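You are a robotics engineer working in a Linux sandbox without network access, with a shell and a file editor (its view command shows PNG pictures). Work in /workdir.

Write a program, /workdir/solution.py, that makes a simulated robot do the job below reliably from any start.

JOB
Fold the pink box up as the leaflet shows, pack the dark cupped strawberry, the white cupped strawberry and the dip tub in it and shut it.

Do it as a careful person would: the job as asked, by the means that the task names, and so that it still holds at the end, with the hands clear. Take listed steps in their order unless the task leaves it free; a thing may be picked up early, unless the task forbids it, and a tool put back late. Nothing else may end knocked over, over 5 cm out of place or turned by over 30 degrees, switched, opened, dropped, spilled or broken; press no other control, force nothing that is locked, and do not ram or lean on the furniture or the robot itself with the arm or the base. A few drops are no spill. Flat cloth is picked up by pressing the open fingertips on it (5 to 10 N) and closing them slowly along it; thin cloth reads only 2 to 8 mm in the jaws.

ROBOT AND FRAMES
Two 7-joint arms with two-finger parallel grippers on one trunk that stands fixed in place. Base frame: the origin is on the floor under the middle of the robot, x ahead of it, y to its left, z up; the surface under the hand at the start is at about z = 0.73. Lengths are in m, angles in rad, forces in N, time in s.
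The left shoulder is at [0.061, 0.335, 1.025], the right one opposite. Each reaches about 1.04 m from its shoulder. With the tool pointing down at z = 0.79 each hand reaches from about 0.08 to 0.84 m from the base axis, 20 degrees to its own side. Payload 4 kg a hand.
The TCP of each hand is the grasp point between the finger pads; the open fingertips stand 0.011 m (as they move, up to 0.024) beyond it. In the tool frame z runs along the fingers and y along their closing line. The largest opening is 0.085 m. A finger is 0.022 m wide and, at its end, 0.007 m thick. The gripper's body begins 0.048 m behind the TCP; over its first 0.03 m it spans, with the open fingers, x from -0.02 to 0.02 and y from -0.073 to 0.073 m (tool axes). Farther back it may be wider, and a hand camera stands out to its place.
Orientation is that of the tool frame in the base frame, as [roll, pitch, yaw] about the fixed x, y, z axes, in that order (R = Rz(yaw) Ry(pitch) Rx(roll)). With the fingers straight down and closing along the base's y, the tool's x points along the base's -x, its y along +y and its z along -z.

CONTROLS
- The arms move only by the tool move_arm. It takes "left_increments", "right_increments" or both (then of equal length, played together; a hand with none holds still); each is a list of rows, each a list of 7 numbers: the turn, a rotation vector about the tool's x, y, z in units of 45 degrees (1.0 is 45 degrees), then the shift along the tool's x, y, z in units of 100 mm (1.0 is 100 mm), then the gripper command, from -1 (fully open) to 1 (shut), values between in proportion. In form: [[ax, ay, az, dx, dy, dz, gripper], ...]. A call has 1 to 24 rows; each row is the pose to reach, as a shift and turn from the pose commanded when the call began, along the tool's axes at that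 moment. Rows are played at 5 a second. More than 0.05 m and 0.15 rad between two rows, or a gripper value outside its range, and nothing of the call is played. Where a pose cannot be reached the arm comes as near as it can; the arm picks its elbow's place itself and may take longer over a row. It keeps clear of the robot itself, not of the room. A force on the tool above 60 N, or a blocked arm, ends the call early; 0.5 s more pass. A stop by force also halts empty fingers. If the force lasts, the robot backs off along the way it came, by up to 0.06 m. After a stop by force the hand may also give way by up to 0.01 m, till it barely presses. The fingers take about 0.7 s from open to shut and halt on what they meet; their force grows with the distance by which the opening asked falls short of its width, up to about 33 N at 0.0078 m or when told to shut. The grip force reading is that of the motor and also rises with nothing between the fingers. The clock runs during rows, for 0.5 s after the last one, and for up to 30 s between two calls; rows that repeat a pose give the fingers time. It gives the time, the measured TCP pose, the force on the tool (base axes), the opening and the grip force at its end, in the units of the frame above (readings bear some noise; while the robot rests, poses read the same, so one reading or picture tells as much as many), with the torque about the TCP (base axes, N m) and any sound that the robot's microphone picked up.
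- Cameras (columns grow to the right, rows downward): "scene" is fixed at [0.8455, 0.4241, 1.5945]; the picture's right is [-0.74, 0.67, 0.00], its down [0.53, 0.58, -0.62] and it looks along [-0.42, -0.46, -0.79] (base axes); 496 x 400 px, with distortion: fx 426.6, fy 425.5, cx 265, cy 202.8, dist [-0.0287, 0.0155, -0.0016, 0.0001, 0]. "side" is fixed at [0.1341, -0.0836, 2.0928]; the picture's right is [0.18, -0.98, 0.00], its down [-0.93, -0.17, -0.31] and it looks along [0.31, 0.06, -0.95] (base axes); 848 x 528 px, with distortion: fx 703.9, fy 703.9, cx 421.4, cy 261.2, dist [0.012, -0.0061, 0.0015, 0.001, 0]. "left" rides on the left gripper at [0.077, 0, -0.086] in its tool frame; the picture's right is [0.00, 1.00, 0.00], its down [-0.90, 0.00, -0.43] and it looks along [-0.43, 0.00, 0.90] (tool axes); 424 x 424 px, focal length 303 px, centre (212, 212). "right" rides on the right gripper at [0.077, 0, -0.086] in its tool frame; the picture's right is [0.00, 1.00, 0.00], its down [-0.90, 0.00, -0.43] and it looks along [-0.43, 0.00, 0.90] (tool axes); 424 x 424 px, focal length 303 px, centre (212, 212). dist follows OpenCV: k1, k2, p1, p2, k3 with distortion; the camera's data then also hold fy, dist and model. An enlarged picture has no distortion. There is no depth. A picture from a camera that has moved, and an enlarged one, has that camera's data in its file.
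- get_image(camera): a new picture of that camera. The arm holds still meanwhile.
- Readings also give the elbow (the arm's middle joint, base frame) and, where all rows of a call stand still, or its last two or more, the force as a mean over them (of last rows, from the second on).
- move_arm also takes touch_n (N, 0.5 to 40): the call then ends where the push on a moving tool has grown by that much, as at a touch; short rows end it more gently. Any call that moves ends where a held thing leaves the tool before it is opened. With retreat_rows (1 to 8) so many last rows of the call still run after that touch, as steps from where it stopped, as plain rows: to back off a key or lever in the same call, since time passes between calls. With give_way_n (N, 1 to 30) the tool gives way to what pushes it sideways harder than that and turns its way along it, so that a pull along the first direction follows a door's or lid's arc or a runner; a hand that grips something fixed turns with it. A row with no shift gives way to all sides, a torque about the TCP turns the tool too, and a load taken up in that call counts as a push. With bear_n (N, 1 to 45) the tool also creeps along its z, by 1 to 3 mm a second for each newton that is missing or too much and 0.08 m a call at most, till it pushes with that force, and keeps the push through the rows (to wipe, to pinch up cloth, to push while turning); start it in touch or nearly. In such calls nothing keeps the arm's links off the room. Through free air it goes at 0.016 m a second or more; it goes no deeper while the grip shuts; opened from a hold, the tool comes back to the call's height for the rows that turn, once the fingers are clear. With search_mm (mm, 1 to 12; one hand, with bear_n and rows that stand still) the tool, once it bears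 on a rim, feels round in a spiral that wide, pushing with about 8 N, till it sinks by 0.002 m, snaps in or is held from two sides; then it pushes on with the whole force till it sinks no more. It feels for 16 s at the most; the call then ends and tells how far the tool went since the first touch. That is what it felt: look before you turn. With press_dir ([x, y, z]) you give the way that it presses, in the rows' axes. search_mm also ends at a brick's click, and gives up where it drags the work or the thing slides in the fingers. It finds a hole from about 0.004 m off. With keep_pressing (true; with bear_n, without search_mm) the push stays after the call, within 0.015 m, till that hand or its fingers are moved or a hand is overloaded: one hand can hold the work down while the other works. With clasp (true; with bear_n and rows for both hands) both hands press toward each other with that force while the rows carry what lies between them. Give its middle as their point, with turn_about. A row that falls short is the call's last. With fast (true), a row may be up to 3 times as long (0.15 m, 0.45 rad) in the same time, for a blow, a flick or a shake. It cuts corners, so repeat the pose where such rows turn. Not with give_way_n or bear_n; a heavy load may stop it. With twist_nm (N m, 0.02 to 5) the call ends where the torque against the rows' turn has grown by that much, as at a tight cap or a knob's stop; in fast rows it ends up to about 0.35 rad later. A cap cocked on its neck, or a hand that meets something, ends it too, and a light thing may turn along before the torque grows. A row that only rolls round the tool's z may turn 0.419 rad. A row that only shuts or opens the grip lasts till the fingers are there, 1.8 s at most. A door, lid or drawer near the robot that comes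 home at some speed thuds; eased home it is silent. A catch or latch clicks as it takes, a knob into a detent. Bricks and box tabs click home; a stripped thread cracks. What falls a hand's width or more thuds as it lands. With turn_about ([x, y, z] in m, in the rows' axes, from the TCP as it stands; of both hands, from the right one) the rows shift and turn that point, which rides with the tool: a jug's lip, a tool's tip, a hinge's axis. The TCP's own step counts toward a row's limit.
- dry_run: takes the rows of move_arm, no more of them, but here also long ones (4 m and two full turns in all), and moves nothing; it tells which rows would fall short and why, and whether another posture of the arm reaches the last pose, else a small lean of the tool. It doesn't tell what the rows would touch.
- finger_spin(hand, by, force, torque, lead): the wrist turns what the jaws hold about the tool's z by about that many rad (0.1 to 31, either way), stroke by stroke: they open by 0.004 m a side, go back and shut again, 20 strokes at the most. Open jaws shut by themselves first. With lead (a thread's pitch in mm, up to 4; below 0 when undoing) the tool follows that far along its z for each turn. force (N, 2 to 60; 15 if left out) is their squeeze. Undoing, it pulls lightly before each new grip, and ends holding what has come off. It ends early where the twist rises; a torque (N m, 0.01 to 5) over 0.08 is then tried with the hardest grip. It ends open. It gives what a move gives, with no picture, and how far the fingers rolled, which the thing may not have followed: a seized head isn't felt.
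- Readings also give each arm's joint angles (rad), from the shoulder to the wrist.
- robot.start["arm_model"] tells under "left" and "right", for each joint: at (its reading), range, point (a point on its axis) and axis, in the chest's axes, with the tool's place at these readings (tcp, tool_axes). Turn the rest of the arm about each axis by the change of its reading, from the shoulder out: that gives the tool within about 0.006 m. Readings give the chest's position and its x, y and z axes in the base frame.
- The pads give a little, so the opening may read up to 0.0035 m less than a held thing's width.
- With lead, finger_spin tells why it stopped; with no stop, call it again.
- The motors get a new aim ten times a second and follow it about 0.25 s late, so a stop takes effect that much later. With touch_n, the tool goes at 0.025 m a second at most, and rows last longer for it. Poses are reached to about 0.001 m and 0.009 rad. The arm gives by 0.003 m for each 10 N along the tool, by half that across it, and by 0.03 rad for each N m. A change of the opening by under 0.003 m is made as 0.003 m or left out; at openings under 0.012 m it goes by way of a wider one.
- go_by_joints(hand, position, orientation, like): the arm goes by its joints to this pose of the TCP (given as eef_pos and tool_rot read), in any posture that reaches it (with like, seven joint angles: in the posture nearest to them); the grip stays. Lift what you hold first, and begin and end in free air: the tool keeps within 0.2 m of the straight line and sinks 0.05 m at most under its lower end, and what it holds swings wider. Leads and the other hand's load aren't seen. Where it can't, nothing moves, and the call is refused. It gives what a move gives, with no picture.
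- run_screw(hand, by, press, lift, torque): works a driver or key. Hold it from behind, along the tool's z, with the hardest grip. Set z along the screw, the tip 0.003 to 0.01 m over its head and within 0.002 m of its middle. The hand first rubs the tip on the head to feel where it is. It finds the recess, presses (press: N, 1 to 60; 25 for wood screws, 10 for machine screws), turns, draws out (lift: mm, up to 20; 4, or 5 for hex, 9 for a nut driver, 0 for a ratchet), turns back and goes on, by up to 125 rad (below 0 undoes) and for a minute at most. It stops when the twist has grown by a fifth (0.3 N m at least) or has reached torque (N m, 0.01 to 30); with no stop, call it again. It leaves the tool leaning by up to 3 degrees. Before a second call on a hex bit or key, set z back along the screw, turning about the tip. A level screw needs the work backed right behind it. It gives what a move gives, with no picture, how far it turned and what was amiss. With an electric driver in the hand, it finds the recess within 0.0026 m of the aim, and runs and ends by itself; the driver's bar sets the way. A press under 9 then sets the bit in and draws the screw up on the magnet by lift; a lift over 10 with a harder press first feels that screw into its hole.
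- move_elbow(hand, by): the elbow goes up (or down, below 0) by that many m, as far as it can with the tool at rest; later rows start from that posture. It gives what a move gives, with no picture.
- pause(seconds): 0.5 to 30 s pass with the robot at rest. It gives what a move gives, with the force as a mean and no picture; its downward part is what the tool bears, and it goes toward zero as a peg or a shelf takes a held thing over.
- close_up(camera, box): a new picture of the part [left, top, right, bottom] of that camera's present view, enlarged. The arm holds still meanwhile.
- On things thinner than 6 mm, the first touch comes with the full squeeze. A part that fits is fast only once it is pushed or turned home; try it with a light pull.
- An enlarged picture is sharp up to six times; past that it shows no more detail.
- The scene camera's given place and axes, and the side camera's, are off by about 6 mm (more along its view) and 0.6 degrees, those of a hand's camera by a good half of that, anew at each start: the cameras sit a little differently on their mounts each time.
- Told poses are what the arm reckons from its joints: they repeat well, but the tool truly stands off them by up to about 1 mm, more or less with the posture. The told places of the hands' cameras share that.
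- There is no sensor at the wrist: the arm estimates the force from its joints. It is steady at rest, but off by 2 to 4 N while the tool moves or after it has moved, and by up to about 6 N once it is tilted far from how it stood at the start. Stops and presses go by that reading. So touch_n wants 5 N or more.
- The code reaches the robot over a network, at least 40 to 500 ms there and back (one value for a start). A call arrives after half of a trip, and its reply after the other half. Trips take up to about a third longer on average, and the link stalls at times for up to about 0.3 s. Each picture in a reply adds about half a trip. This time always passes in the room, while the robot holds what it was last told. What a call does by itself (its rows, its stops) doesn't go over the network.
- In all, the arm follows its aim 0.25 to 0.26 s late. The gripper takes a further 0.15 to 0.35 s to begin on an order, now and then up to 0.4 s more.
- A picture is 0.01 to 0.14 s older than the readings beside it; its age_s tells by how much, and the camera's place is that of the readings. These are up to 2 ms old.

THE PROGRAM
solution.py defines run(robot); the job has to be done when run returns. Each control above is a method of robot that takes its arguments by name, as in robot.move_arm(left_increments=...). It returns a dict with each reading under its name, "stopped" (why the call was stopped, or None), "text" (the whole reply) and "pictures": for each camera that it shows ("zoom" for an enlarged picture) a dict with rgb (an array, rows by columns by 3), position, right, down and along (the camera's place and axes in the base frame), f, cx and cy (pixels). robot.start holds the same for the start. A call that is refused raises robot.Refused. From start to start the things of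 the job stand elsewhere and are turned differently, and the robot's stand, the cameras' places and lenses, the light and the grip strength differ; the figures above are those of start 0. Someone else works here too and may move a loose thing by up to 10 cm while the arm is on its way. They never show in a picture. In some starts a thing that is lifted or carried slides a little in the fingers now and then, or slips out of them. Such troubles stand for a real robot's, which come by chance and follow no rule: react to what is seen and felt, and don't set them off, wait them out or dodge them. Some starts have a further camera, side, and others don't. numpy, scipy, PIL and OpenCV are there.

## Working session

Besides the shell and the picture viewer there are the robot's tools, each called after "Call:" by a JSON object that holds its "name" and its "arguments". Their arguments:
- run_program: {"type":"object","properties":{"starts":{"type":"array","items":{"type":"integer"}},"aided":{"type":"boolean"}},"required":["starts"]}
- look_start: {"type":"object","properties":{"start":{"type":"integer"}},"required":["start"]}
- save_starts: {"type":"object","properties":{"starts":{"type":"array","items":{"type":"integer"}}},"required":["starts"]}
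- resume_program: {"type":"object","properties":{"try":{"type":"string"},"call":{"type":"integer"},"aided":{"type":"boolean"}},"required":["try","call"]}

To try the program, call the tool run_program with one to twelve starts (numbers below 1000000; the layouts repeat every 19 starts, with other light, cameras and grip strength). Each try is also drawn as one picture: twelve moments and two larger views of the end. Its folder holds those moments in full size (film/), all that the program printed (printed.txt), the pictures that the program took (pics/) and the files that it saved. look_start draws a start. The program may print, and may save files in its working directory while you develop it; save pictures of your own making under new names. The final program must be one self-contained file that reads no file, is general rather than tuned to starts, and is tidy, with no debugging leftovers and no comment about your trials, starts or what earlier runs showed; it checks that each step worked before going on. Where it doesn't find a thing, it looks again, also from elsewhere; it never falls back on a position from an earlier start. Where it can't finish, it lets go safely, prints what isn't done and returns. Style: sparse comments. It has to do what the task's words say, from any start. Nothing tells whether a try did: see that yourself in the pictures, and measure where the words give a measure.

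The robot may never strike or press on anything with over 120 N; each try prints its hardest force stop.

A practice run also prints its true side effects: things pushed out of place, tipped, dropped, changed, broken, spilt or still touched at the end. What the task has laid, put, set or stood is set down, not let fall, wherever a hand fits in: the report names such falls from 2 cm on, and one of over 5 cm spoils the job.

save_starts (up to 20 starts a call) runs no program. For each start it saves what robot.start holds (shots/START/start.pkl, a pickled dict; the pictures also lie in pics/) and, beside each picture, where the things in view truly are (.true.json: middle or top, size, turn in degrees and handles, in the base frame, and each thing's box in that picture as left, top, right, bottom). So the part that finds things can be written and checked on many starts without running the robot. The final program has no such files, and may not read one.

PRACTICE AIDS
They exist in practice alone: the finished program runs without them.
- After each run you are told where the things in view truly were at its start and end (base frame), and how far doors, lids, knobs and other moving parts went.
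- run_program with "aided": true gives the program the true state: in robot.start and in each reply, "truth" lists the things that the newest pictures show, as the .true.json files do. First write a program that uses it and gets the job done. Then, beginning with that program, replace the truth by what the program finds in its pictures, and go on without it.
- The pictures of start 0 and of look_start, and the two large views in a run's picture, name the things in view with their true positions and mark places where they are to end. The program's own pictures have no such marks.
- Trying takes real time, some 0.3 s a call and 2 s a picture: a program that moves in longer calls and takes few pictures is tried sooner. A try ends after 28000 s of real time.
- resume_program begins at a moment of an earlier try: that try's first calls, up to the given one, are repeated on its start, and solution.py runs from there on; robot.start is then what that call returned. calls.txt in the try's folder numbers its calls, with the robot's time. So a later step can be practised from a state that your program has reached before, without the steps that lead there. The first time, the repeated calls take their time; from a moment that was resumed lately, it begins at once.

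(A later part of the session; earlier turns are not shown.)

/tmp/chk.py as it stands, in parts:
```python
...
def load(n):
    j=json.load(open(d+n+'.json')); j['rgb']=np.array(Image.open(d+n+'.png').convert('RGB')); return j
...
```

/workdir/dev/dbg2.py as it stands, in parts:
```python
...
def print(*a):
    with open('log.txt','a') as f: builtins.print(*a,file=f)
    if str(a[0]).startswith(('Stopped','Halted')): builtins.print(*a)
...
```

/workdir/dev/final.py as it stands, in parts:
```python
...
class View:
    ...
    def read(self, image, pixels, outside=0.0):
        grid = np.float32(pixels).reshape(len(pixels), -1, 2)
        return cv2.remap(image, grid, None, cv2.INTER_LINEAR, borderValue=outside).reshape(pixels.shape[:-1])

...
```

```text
truly, at the start (base frame, m): pink box middle [0.559, 0.074, 0.731], turned 25.0 degrees; dark cupped strawberry middle [0.537, -0.188, 0.752], turned 90.0 degrees; pink box inside top [0.558, 0.076, 0.733], turned 25.0 degrees; white cupped strawberry middle [0.537, -0.258, 0.752], turned 90.0 degrees; dip tub middle [0.538, -0.328, 0.749], turned 0.0 degrees; order tray middle [0.538, -0.258, 0.735], turned 0.0 degrees; pink box left back ear middle [0.411, 0.116, 0.731], turned to 0.0 degrees (shut 90.0, open 0.0); pink box left side middle [0.454, 0.025, 0.731], turned to 0.0 degrees (shut 90.0, open 0.0); pink box back wall middle [0.516, 0.166, 0.731], turned to -0.0 degrees (shut 90.0, open 0.0); pink box left front ear middle [0.497, -0.068, 0.731], turned to -0.0 degrees (shut 90.0, open 0.0); pink box left lid wing middle [0.378, 0.211, 0.731], turned to 0.0 degrees (shut 90.0, open 0.0); pink box inner wall middle [0.626, -0.067, 0.731], turned to -0.0 degrees (shut 90.0, open 0.0); pink box lid middle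 [0.475, 0.253, 0.731], turned to -0.0 degrees (shut 90.0, open 0.0); pink box wall top middle [0.614, -0.043, 0.731], turned to -0.0 degrees (shut 90.0, open 0.0); pink box front wall middle [0.602, -0.017, 0.731], turned to -0.0 degrees (shut 90.0, open 0.0); pink box right back ear middle [0.621, 0.215, 0.731], turned to 0.0 degrees (shut 90.0, open 0.0)
truly, at the end (base frame, m): pink box middle [0.555, 0.067, 0.731], turned 8.0 degrees; dark cupped strawberry middle [0.602, 0.087, 0.751], turned 96.0 degrees; pink box inside top [0.555, 0.069, 0.733], turned 8.0 degrees; white cupped strawberry middle [0.504, 0.074, 0.751], turned 96.0 degrees; dip tub middle [0.557, 0.049, 0.748], turned 63.0 degrees; order tray middle [0.538, -0.258, 0.735], turned 0.0 degrees; pink box left back ear middle [0.482, 0.131, 0.755], turned to 90.3 degrees (shut 90.0, open 0.0); pink box back wall middle [0.545, 0.143, 0.756], turned to 90.5 degrees (shut 90.0, open 0.0); pink box right back ear middle [0.608, 0.149, 0.756], turned to 90.0 degrees (shut 90.0, open 0.0); pink box lid middle [0.555, 0.072, 0.778], turned to 91.5 degrees (shut 90.0, open 0.0)
truly, parts that move: pink box left back ear turns from 90 (shut) to 0 (open) degrees: 0 at the start, -77.3 to 158.6 on the way, 90.3 at the end; pink box left side turns from 90 (shut) to 0 (open) degrees: 0 at the start, 0 to 160.5 on the way, 91.2 at the end; pink box back wall turns from 90 (shut) to 0 (open) degrees: -0 at the start, -0 to 90.5 on the way, 90.5 at the end; pink box left front ear turns from 90 (shut) to 0 (open) degrees: -0 at the start, -77.3 to 159.9 on the way, 89.6 at the end; pink box left lid wing turns from 90 (shut) to 0 (open) degrees: 0 at the start, -0.1 to 112.8 on the way, 88.1 at the end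; pink box inner wall turns from 90 (shut) to 0 (open) degrees: -0 at the start, -1.6 to 109.5 on the way, 91.8 at the end; pink box lid turns from 90 (shut) to 0 (open) degrees: -0 at the start, -0.4 to 91.5 on the way, 91.5 at the end; pink box wall top turns from 90 (shut) to 0 (open) degrees: -0 at the start, -0.1 to 98.2 on the way, 87.3 at the end

start 401605: the program ran to its end; ended at 741 s after 301 calls; force stops 0; side effects: none; picture: runs/104_start401605/film.png
truly, at the start (base frame, m): pink box middle [0.351, 0.08, 0.731], turned 2.0 degrees; dark cupped strawberry middle [0.317, -0.325, 0.752], turned -175.0 degrees; pink box inside top [0.351, 0.081, 0.733], turned 2.0 degrees; white cupped strawberry middle [0.387, -0.318, 0.752], turned -175.0 degrees; dip tub middle [0.457, -0.312, 0.749], turned 95.0 degrees; pink box right front ear middle [0.471, -0.019, 0.731], turned to -0.0 degrees (shut 90.0, open 0.0); pink box right side middle [0.467, 0.084, 0.731], turned to 0.0 degrees (shut 90.0, open 0.0); pink box front wall middle [0.355, -0.022, 0.731], turned to -0.0 degrees (shut 90.0, open 0.0); pink box wall top middle [0.356, -0.049, 0.731], turned to -0.0 degrees (shut 90.0, open 0.0); pink box inner wall middle [0.357, -0.077, 0.731], turned to -0.0 degrees (shut 90.0, open 0.0); box leaflet middle [0.705, 0.013, 0.863], turned -79.0 degrees; pink box right back ear middle [0.464, 0.185, 0.731], turned to 0.0 degrees (shut 90.0, open 0.0); pink box back wall middle [0.348, 0.181, 0.731], turned to -0.0 degrees (shut 90.0, open 0.0); pink box left front ear middle [0.239, -0.027, 0.731], turned to -0.0 degrees (shut 90.0, open 0.0); pink box left side middle [0.235, 0.076, 0.731], turned to 0.0 degrees (shut 90.0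, open 0.0); order tray middle [0.387, -0.318, 0.735], turned 95.0 degrees
truly, at the end (base frame, m): pink box middle [0.395, 0.027, 0.731], turned -8.0 degrees; dark cupped strawberry middle [0.447, 0.034, 0.751], turned -100.0 degrees; pink box inside top [0.395, 0.029, 0.733], turned -8.0 degrees; white cupped strawberry middle [0.348, 0.048, 0.751], turned -102.0 degrees; dip tub middle [0.397, 0.016, 0.748], turned 139.0 degrees; order tray middle [0.387, -0.318, 0.735], turned 95.0 degrees; pink box back wall middle [0.405, 0.103, 0.756], turned to 90.5 degrees (shut 90.0, open 0.0); pink box wall top middle [0.385, -0.046, 0.78], turned to 92.3 degrees (shut 90.0, open 0.0); pink box right front ear middle [0.446, -0.054, 0.756], turned to 89.6 degrees (shut 90.0, open 0.0); pink box left back ear middle [0.342, 0.107, 0.755], turned to 91.9 degrees (shut 90.0, open 0.0); pink box right back ear middle [0.468, 0.091, 0.756], turned to 90.2 degrees (shut 90.0, open 0.0); pink box front wall middle [0.384, -0.049, 0.756], turned to 89.4 degrees (shut 90.0, open 0.0); pink box inner wall middle [0.385, -0.042, 0.756], turned to 86.9 degrees (shut 90.0, open 0.0); pink box lid flap middle [0.386, -0.039, 0.756], turned to 89.2 degrees (shut 90.0, open 0.0)
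truly, parts that move: pink box right front ear turns from 90 (shut) to 0 (open) degrees: -0 at the start, -76.8 to 161.2 on the way, 89.6 at the end; pink box right side turns from 90 (shut) to 0 (open) degrees: 0 at the start, 0 to 160.4 on the way, 90.9 at the end; pink box front wall turns from 90 (shut) to 0 (open) degrees: -0 at the start, -0 to 90.6 on the way, 89.4 at the end; pink box wall top turns from 90 (shut) to 0 (open) degrees: -0 at the start, -0 to 98.1 on the way, 92.3 at the end; pink box inner wall turns from 90 (shut) to 0 (open) degrees: -0 at the start, -1.5 to 108.8 on the way, 86.9 at the end; pink box right back ear turns from 90 (shut) to 0 (open) degrees: 0 at the start, -76.8 to 157.1 on the way, 90.2 at the end; pink box back wall turns from 90 (shut) to 0 (open) degrees: -0 at the start, -0 to 90.5 on the way, 90.5 at the end; pink box left front ear turns from 90 (shut) to 0 (open) degrees: -0 at the start, -77 to 158.7 on the way, 89.6 at the end

start 782315: the program ran to its end; ended at 711 s after 319 calls; force stops 0; side effects: none; picture: runs/104_start782315/film.png
truly, at the start (base frame, m): pink box middle [0.466, 0.034, 0.731], turned 22.0 degrees; dark cupped strawberry middle [0.637, -0.237, 0.752], turned 1.0 degrees; pink box inside top [0.465, 0.036, 0.733], turned 22.0 degrees; white cupped strawberry middle [0.567, -0.238, 0.752], turned 1.0 degrees; dip tub middle [0.497, -0.24, 0.749], turned -89.0 degrees; order tray middle [0.567, -0.239, 0.735], turned -89.0 degrees; pink box back wall middle [0.429, 0.128, 0.731], turned to -0.0 degrees (shut 90.0, open 0.0); pink box right back ear middle [0.537, 0.17, 0.731], turned to 0.0 degrees (shut 90.0, open 0.0); pink box right side middle [0.574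, 0.077, 0.731], turned to 0.0 degrees (shut 90.0, open 0.0); pink box left back ear middle [0.321, 0.085, 0.731], turned to 0.0 degrees (shut 90.0, open 0.0); pink box lid middle [0.394, 0.217, 0.731], turned to -0.0 degrees (shut 90.0, open 0.0); pink box left side middle [0.358, -0.009, 0.731], turned to 0.0 degrees (shut 90.0, open 0.0); pink box inner wall middle [0.524, -0.112, 0.731], turned to -0.0 degrees (shut 90.0, open 0.0); pink box front wall middle [0.503, -0.06, 0.731], turned to -0.0 degrees (shut 90.0, open 0.0); pink box right lid wing middle [0.491, 0.259, 0.731], turned to 0.0 degrees (shut 90.0, open 0.0); pink box left lid wing middle [0.294, 0.181, 0.731], turned to 0.0 degrees (shut 90.0, open 0.0)
truly, at the end (base frame, m): pink box middle [0.487, 0.021, 0.731], turned 6.0 degrees; dark cupped strawberry middle [0.537, 0.042, 0.751], turned 98.0 degrees; pink box inside top [0.487, 0.023, 0.733], turned 6.0 degrees; white cupped strawberry middle [0.438, 0.032, 0.751], turned 95.0 degrees; dip tub middle [0.49, 0.009, 0.748], turned -41.0 degrees; order tray middle [0.567, -0.239, 0.735], turned -89.0 degrees; pink box wall top middle [0.494, -0.052, 0.78], turned to 93.1 degrees (shut 90.0, open 0.0); pink box left front ear middle [0.433, -0.058, 0.755], turned to 89.6 degrees (shut 90.0, open 0.0); pink box front wall middle [0.495, -0.056, 0.756], turned to 89.4 degrees (shut 90.0, open 0.0); pink box inner wall middle [0.494, -0.048, 0.756], turned to 86.1 degrees (shut 90.0, open 0.0); pink box lid flap middle [0.494, -0.045, 0.758], turned to 89.9 degrees (shut 90.0, open 0.0); pink box back wall middle [0.479, 0.097, 0.756], turned to 90.5 degrees (shut 90.0, open 0.0); pink box left back ear middle [0.416, 0.087, 0.755], turned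 to 90.0 degrees (shut 90.0, open 0.0); pink box right front ear middle [0.557, -0.046, 0.756], turned to 89.6 degrees (shut 90.0, open 0.0); pink box right back ear middle [0.543, 0.1, 0.756], turned to 91.0 degrees (shut 90.0, open 0.0)
truly, parts that move: pink box back wall turns from 90 (shut) to 0 (open) degrees: -0 at the start, -0 to 90.5 on the way, 90.5 at the end; pink box right back ear turns from 90 (shut) to 0 (open) degrees: 0 at the start, -76.6 to 160.4 on the way, 91 at the end; pink box right side turns from 90 (shut) to 0 (open) degrees: 0 at the start, 0 to 160.3 on the way, 89.5 at the end; pink box left back ear turns from 90 (shut) to 0 (open) degrees: 0 at the start, -77.6 to 158.5 on the way, 90 at the end; pink box lid turns from 90 (shut) to 0 (open) degrees: -0 at the start, -0.4 to 90.4 on the way, 90.4 at the end; pink box left side turns from 90 (shut) to 0 (open) degrees: 0 at the start, 0 to 160.6 on the way, 91.1 at the end; pink box inner wall turns from 90 (shut) to 0 (open) degrees: -0 at the start, -0.9 to 103 on the way, 86.1 at the end; pink box front wall turns from 90 (shut) to 0 (open) degrees: -0 at the start, -0 to 90.6 on the way, 89.4 at the end

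start 743860: the program ran to its end; ended at 658 s after 301 calls; force stops 0; side effects: none; picture: runs/104_start743860/film.png
truly, at the start (base frame, m): pink box middle [0.41, 0.06, 0.731], turned 5.0 degrees; dark cupped strawberry middle [0.526, -0.262, 0.752], turned -9.0 degrees; pink box inside top [0.41, 0.062, 0.733], turned 5.0 degrees; white cupped strawberry middle [0.457, -0.251, 0.752], turned -9.0 degrees; dip tub middle [0.388, -0.241, 0.749], turned -99.0 degrees; pink box right side middle [0.526, 0.071, 0.731], turned to 0.0 degrees (shut 90.0, open 0.0); pink box front wall middle [0.42, -0.041, 0.731], turned to -0.0 degrees (shut 90.0, open 0.0); pink box back wall middle [0.401, 0.161, 0.731], turned to -0.0 degrees (shut 90.0, open 0.0); pink box right front ear middle [0.535, -0.031, 0.731], turned to -0.0 degrees (shut 90.0, open 0.0); pink box right back ear middle [0.516, 0.171, 0.731], turned to 0.0 degrees (shut 90.0, open 0.0); pink box wall top middle [0.422, -0.069, 0.731], turned to -0.0 degrees (shut 90.0, open 0.0); pink box inner wall middle [0.425, -0.096, 0.731], turned to -0.0 degrees (shut 90.0, open 0.0); pink box left side middle [0.295, 0.049, 0.731], turned to 0.0 degrees (shut 90.0, open 0.0); pink box left front ear middle [0.304, -0.053, 0.731], turned to -0.0 degrees (shut 90.0, open 0.0); pink box left back ear middle [0.285, 0.15, 0.731], turned to 0.0 degrees (shut 90.0, open 0.0); pink box lid middle [0.392, 0.256, 0.731], turned to 0.0 degrees (shut 90.0, open 0.0)
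truly, at the end (base frame, m): pink box middle [0.428, 0.047, 0.731], turned -4.0 degrees; dark cupped strawberry middle [0.48, 0.06, 0.751], turned 86.0 degrees; pink box inside top [0.428, 0.049, 0.733], turned -4.0 degrees; order tray middle [0.457, -0.252, 0.735], turned -99.0 degrees; pink box back wall middle [0.433, 0.124, 0.756], turned to 90.5 degrees (shut 90.0, open 0.0); pink box left back ear middle [0.369, 0.124, 0.755], turned to 91.2 degrees (shut 90.0, open 0.0); pink box right back ear middle [0.496, 0.116, 0.755], turned to 91.2 degrees (shut 90.0, open 0.0); pink box wall top middle [0.424, -0.026, 0.78], turned to 90.6 degrees (shut 90.0, open 0.0); pink box right front ear middle [0.486, -0.03, 0.755], turned to 89.6 degrees (shut 90.0, open 0.0); pink box front wall middle [0.424, -0.029, 0.756], turned to 89.4 degrees (shut 90.0, open 0.0); pink box lid middle [0.429, 0.052, 0.778], turned to 91.2 degrees (shut 90.0, open 0.0); pink box inner wall middle [0.424, -0.022, 0.756], turned to 88.5 degrees (shut 90.0, open 0.0); pink box lid flap middle [0.424, -0.019, 0.756], turned to 89.1 degrees (shut 90.0, open 0.0)
truly, parts that move: pink box right side turns from 90 (shut) to 0 (open) degrees: 0 at the start, 0 to 160 on the way, 91.1 at the end; pink box front wall turns from 90 (shut) to 0 (open) degrees: -0 at the start, -0 to 90.5 on the way, 89.4 at the end; pink box back wall turns from 90 (shut) to 0 (open) degrees: -0 at the start, -0 to 90.6 on the way, 90.5 at the end; pink box right front ear turns from 90 (shut) to 0 (open) degrees: -0 at the start, -75.5 to 159.4 on the way, 89.6 at the end; pink box right back ear turns from 90 (shut) to 0 (open) degrees: 0 at the start, -75.5 to 160.3 on the way, 91.2 at the end; pink box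 wall top turns from 90 (shut) to 0 (open) degrees: -0 at the start, -0 to 97.4 on the way, 90.6 at the end; pink box inner wall turns from 90 (shut) to 0 (open) degrees: -0 at the start, -1.5 to 108.9 on the way, 88.5 at the end; pink box left side turns from 90 (shut) to 0 (open) degrees: 0 at the start, 0 to 160.3 on the way, 91.2 at the end

start 314714: the program ran to its end; ended at 750 s after 335 calls; force stops 0; side effects: none; picture: runs/104_start314714/film.png
truly, at the start (base frame, m): pink box middle [0.393, 0.123, 0.731], turned 22.0 degrees; dark cupped strawberry middle [0.404, -0.176, 0.752], turned 176.0 degrees; pink box inside top [0.392, 0.124, 0.733], turned 22.0 degrees; white cupped strawberry middle [0.473, -0.18, 0.752], turned 176.0 degrees; dip tub middle [0.543, -0.184, 0.749], turned 86.0 degrees; pink box right side middle [0.501, 0.166, 0.731], turned to -0.0 degrees (shut 90.0, open 0.0); pink box right back ear middle [0.463, 0.259, 0.731], turned to 0.0 degrees (shut 90.0, open 0.0); pink box right front ear middle [0.539, 0.071, 0.731], turned to -0.0 degrees (shut 90.0, open 0.0); pink box back wall middle [0.355, 0.217, 0.731], turned to -0.0 degrees (shut 90.0, open 0.0); box leaflet middle [0.763, 0.146, 0.863], turned -86.0 degrees; pink box front wall middle [0.43, 0.029, 0.731], turned to -0.0 degrees (shut 90.0, open 0.0); pink box right lid wing middle [0.417, 0.348, 0.731], turned to 0.0 degrees (shut 90.0, open 0.0); order tray middle [0.474, -0.18, 0.735], turned 86.0 degrees; pink box wall top middle [0.441, 0.003, 0.731], turned to -0.0 degrees (shut 90.0, open 0.0); pink box lid middle [0.32, 0.306, 0.731], turned to -0.0 degrees (shut 90.0, open 0.0); pink box inner wall middle [0.451, -0.023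, 0.731], turned to -0.0 degrees (shut 90.0, open 0.0)
truly, at the end (base frame, m): pink box middle [0.497, 0.076, 0.731], turned 0.0 degrees; dark cupped strawberry middle [0.545, 0.09, 0.751], turned -90.0 degrees; pink box inside top [0.497, 0.078, 0.733], turned 0.0 degrees; white cupped strawberry middle [0.445, 0.089, 0.751], turned -93.0 degrees; dip tub middle [0.497, 0.062, 0.748], turned 124.0 degrees; order tray middle [0.474, -0.18, 0.735], turned 86.0 degrees; pink box left back ear middle [0.433, 0.148, 0.755], turned to 91.1 degrees (shut 90.0, open 0.0); pink box back wall middle [0.496, 0.152, 0.756], turned to 90.5 degrees (shut 90.0, open 0.0); pink box right back ear middle [0.56, 0.149, 0.756], turned to 91.8 degrees (shut 90.0, open 0.0); pink box lid middle [0.497, 0.08, 0.779], turned to 90.7 degrees (shut 90.0, open 0.0); pink box left lid wing middle [0.409, 0.077, 0.76], turned to 88.1 degrees (shut 90.0, open 0.0); pink box left side middle [0.406, 0.075, 0.756], turned to 91.2 degrees (shut 90.0, open 0.0)
truly, parts that move: pink box right side turns from 90 (shut) to 0 (open) degrees: -0 at the start, -0 to 160.4 on the way, 90.7 at the end; pink box right back ear turns from 90 (shut) to 0 (open) degrees: 0 at the start, -76.7 to 161.1 on the way, 91.8 at the end; pink box right front ear turns from 90 (shut) to 0 (open) degrees: -0 at the start, -76.8 to 159.2 on the way, 89.6 at the end; pink box back wall turns from 90 (shut) to 0 (open) degrees: -0 at the start, -0 to 90.6 on the way, 90.5 at the end; pink box front wall turns from 90 (shut) to 0 (open) degrees: -0 at the start, -0 to 90.5 on the way, 89.4 at the end; pink box right lid wing turns from 90 (shut) to 0 (open) degrees: 0 at the start, -0.2 to 100.6 on the way, 87.9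 at the end; pink box wall top turns from 90 (shut) to 0 (open) degrees: -0 at the start, -0 to 98.5 on the way, 87.5 at the end; pink box lid turns from 90 (shut) to 0 (open) degrees: -0 at the start, -0.4 to 90.7 on the way, 90.7 at the end

start 95278: the program ran to its end; ended at 695 s after 310 calls; force stops 0; side effects: none; picture: runs/104_start95278/film.png
truly, at the start (base frame, m): pink box middle [0.54, 0.007, 0.731], turned 12.0 degrees; dark cupped strawberry middle [0.673, -0.204, 0.752], turned 103.0 degrees; pink box inside top [0.54, 0.009, 0.733], turned 12.0 degrees; white cupped strawberry middle [0.688, -0.272, 0.752], turned 103.0 degrees; dip tub middle [0.705, -0.34, 0.749], turned 13.0 degrees; pink box back wall middle [0.52, 0.107, 0.731], turned to -0.0 degrees (shut 90.0, open 0.0); pink box lid middle [0.501, 0.201, 0.731], turned to 0.0 degrees (shut 90.0, open 0.0); pink box right back ear middle [0.634, 0.129, 0.731], turned to 0.0 degrees (shut 90.0, open 0.0); pink box left back ear middle [0.407, 0.083, 0.731], turned to 0.0 degrees (shut 90.0, open 0.0); pink box right lid wing middle [0.604, 0.225, 0.731], turned to 0.0 degrees (shut 90.0, open 0.0); pink box left lid wing middle [0.397, 0.182, 0.731], turned to 0.0 degrees (shut 90.0, open 0.0); pink box right side middle [0.654, 0.031, 0.731], turned to 0.0 degrees (shut 90.0, open 0.0); pink box left side middle [0.427, -0.016, 0.731], turned to -0.0 degrees (shut 90.0, open 0.0); pink box lid flap middle [0.482, 0.29, 0.731], turned to 0.0 degrees (shut 90.0, open 0.0); pink box inner wall middle [0.572, -0.146, 0.731], turned to -0.0 degrees (shut 90.0, open 0.0); order tray middle [0.689, -0.272, 0.735], turned 13.0 degrees
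truly, at the end (base frame, m): pink box middle [0.538, 0.071, 0.731], turned 4.0 degrees; dark cupped strawberry middle [0.587, 0.087, 0.751], turned 93.0 degrees; pink box inside top [0.538, 0.073, 0.733], turned 4.0 degrees; white cupped strawberry middle [0.487, 0.081, 0.751], turned 89.0 degrees; dip tub middle [0.539, 0.056, 0.748], turned 72.0 degrees; order tray middle [0.689, -0.272, 0.735], turned 13.0 degrees; pink box left back ear middle [0.47, 0.14, 0.755], turned to 90.7 degrees (shut 90.0, open 0.0); pink box back wall middle [0.533, 0.147, 0.756], turned to 90.5 degrees (shut 90.0, open 0.0); pink box right back ear middle [0.597, 0.148, 0.756], turned to 90.1 degrees (shut 90.0, open 0.0); pink box lid middle [0.538, 0.075, 0.778], turned to 91.2 degrees (shut 90.0, open 0.0); pink box left lid wing middle [0.451, 0.067, 0.76], turned to 88.1 degrees (shut 90.0, open 0.0); pink box left side middle [0.447, 0.065, 0.756], turned to 91.2 degrees (shut 90.0, open 0.0)
truly, parts that move: pink box back wall turns from 90 (shut) to 0 (open) degrees: -0 at the start, -0 to 90.5 on the way, 90.5 at the end; pink box lid turns from 90 (shut) to 0 (open) degrees: 0 at the start, -0.3 to 91.2 on the way, 91.2 at the end; pink box right back ear turns from 90 (shut) to 0 (open) degrees: 0 at the start, -77.6 to 158.4 on the way, 90.1 at the end; pink box left back ear turns from 90 (shut) to 0 (open) degrees: 0 at the start, -77.1 to 159.4 on the way, 90.7 at the end; pink box right lid wing turns from 90 (shut) to 0 (open) degrees: 0 at the start, -0.1 to 99.9 on the way, 88 at the end; pink box left lid wing turns from 90 (shut) to 0 (open) degrees: 0 at the start, 0 to 113.3 on the way, 88.1 at the end; pink box right side turns from 90 (shut) to 0 (open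) degrees: 0 at the start, 0 to 160.6 on the way, 91 at the end; pink box left side turns from 90 (shut) to 0 (open) degrees: -0 at the start, -0 to 160.6 on the way, 91.2 at the end
```

```bash
cd /workdir; python3 - <<'E'
import glob,json,os
from PIL import Image, ImageDraw
ds=sorted(glob.glob('runs/104_*'))
o=Image.new('RGB',(6*280,4*280))
for i,d in enumerate(ds):
    fs=sorted(glob.glob(d+'/pics/*_right.png'))
    seq='';began=False;pre=''
    for f in sorted(glob.glob(d+'/pics/*.json')):
        n=os.path.basename(f)
        if int(n[:3])<150: continue
        p=json.load(open(f))['position']
        if 'right' in n and p[2]>1.085: began=True; seq+='s'
        elif began and 'right' in n and p[2]<0.95: seq+='h'
        elif began and 'left' in n: seq+='|'
    c=open(d+'/calls.txt').read()
    print(d[-12:],seq,'pauses',c.count('pause'),'imgs',c.count('get_image'),repr(open(d+'/printed.txt').read()))
    for k,f in enumerate((fs[-2],sorted(glob.glob(d+'/pics/*_left.png'))[-1])):
        im=Image.open(f).convert('RGB').resize((280,280)); ImageDraw.Draw(im).text((4,4),d.split('start')[-1],fill='yellow')
        o.paste(im,(i%6*280,(i//6*2+k)*280))
o.save('/tmp/a.png')
E
```

```text
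_start173588 ssh|ssh|ssh|| pauses 10 imgs 49 ''
_start209887 ssh|ssh|ssh|| pauses 10 imgs 49 ''
_start274838 ssh|ssh|ssh|| pauses 10 imgs 53 ''
_start314714 ssh|ssh|ssh|| pauses 11 imgs 55 ''
_start393270 ssh|ssh|sssh|| pauses 10 imgs 49 ''
_start401605 ssh|ssh|ssh|| pauses 10 imgs 50 ''
_start446690 ssh|ssh|ssh|| pauses 12 imgs 54 ''
_start448485 ssh|ssh|ssh|| pauses 10 imgs 51 ''
_start699414 ssh|ssh|ssh|| pauses 10 imgs 49 ''
_start743860 ssh|ssh|ssh|| pauses 10 imgs 50 ''
_start782315 ssh|ssh|ssh|| pauses 10 imgs 53 ''
4_start95278 sssssssh|ssssssh|ssh|| pauses 10 imgs 58 ''
```

View /tmp/a.png

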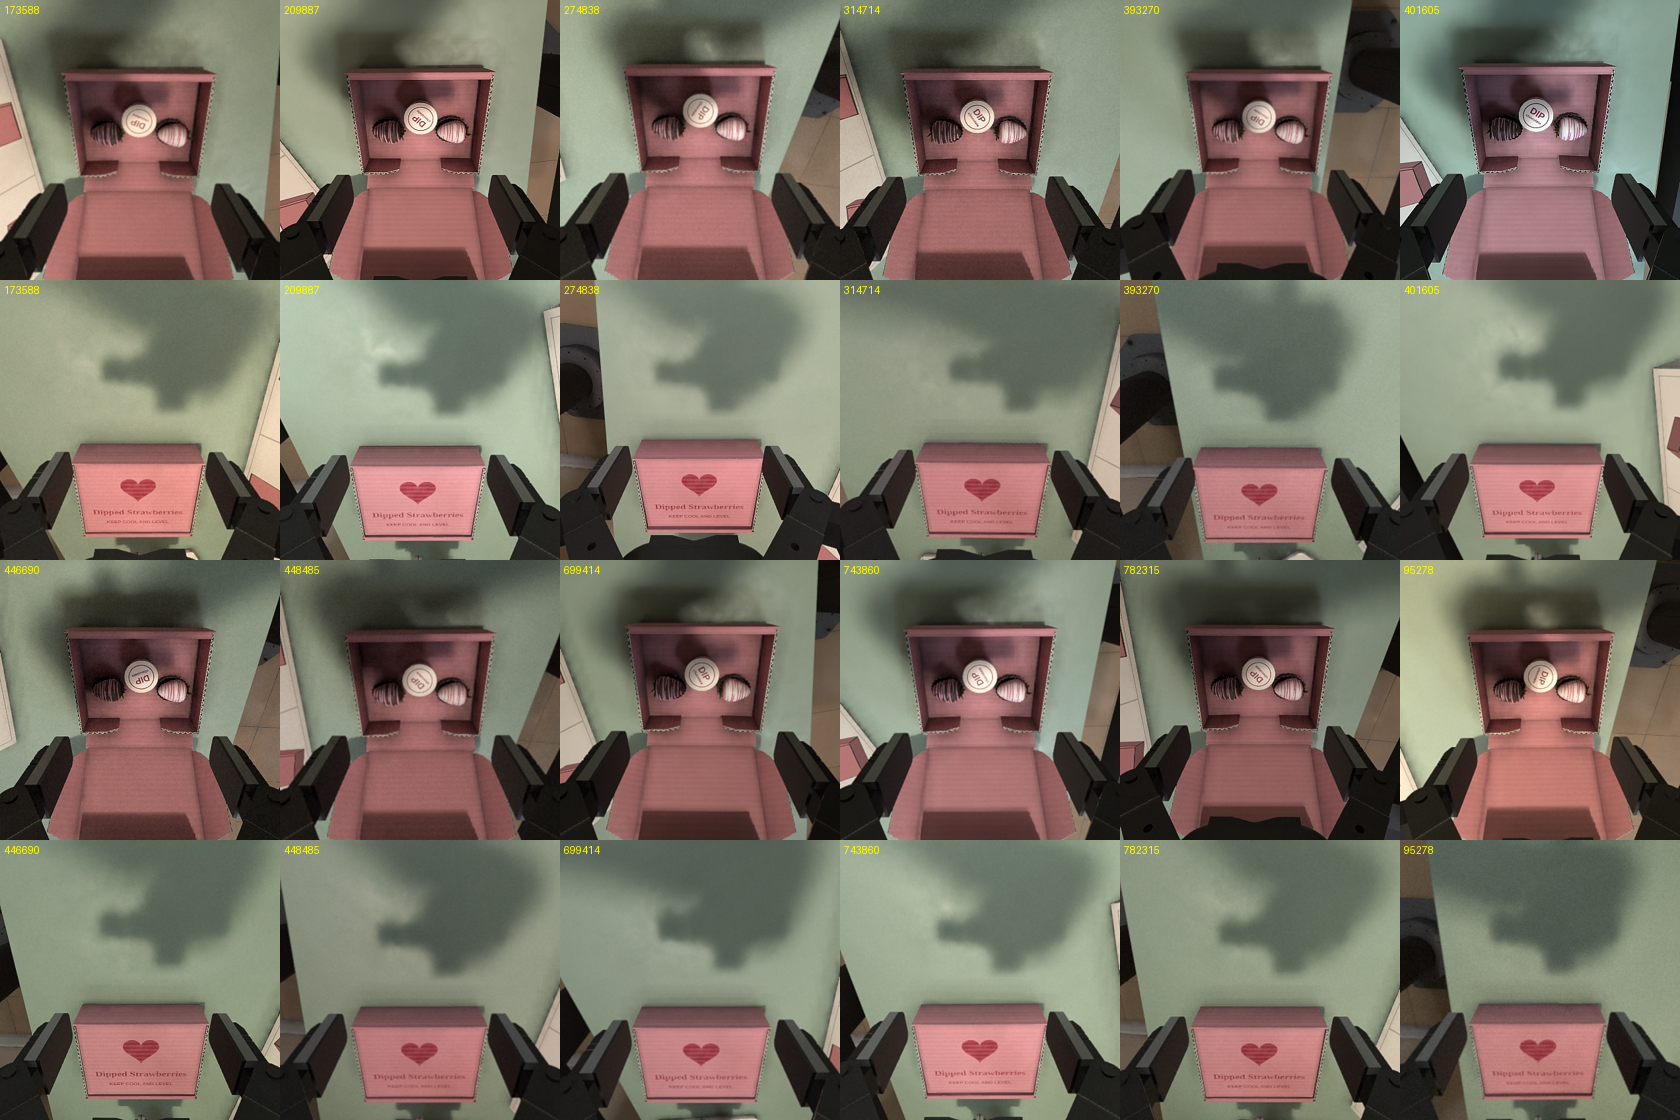

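```bash
cd /workdir && for s in 699414 314714 446690; do echo $s $(grep pause runs/104_start$s/calls.txt | awk '{printf "%s(%ds) ",$1,$2}'); done; python3 - <<'E'
import glob
from PIL import Image, ImageDraw
o=Image.new('RGB',(10*190,2*190))
for r,s in enumerate(('314714','446690')):
    fs=[f for f in sorted(glob.glob(f'/workdir/runs/104_start{s}/pics/*_left.png')) if int(f.split('/')[-1][:3])>40][:10]
    for i,f in enumerate(fs):
        im=Image.open(f).convert('RGB').resize((190,190)); ImageDraw.Draw(im).text((4,4),s+' '+f.split('/')[-1][:3],fill='yellow'); o.paste(im,(i*190,r*190))
o.save('/tmp/a.png')
E
cmp solution.py runs/104_start95278/solution.py && cmp solution.py dev/final.py && echo same
```

```text
699414 39(79s) 61(120s) 78(151s) 85(168s) 102(201s) 109(219s) 129(270s) 168(362s) 196(440s) 205(464s)
314714 52(112s) 80(168s) 102(211s) 119(243s) 126(262s) 143(298s) 150(315s) 170(368s) 209(462s) 237(542s) 246(567s)
446690 41(89s) 69(144s) 91(188s) 108(221s) 115(240s) 132(275s) 139(294s) 159(347s) 171(384s) 210(480s) 238(561s) 247(585s)
same
```

View /tmp/a.png

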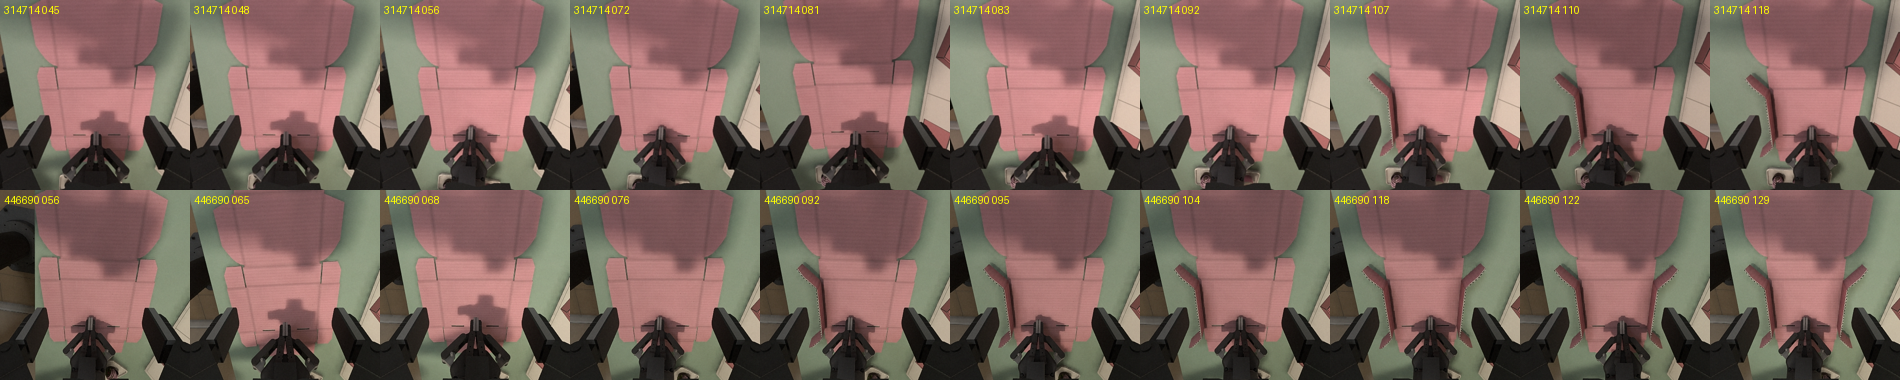

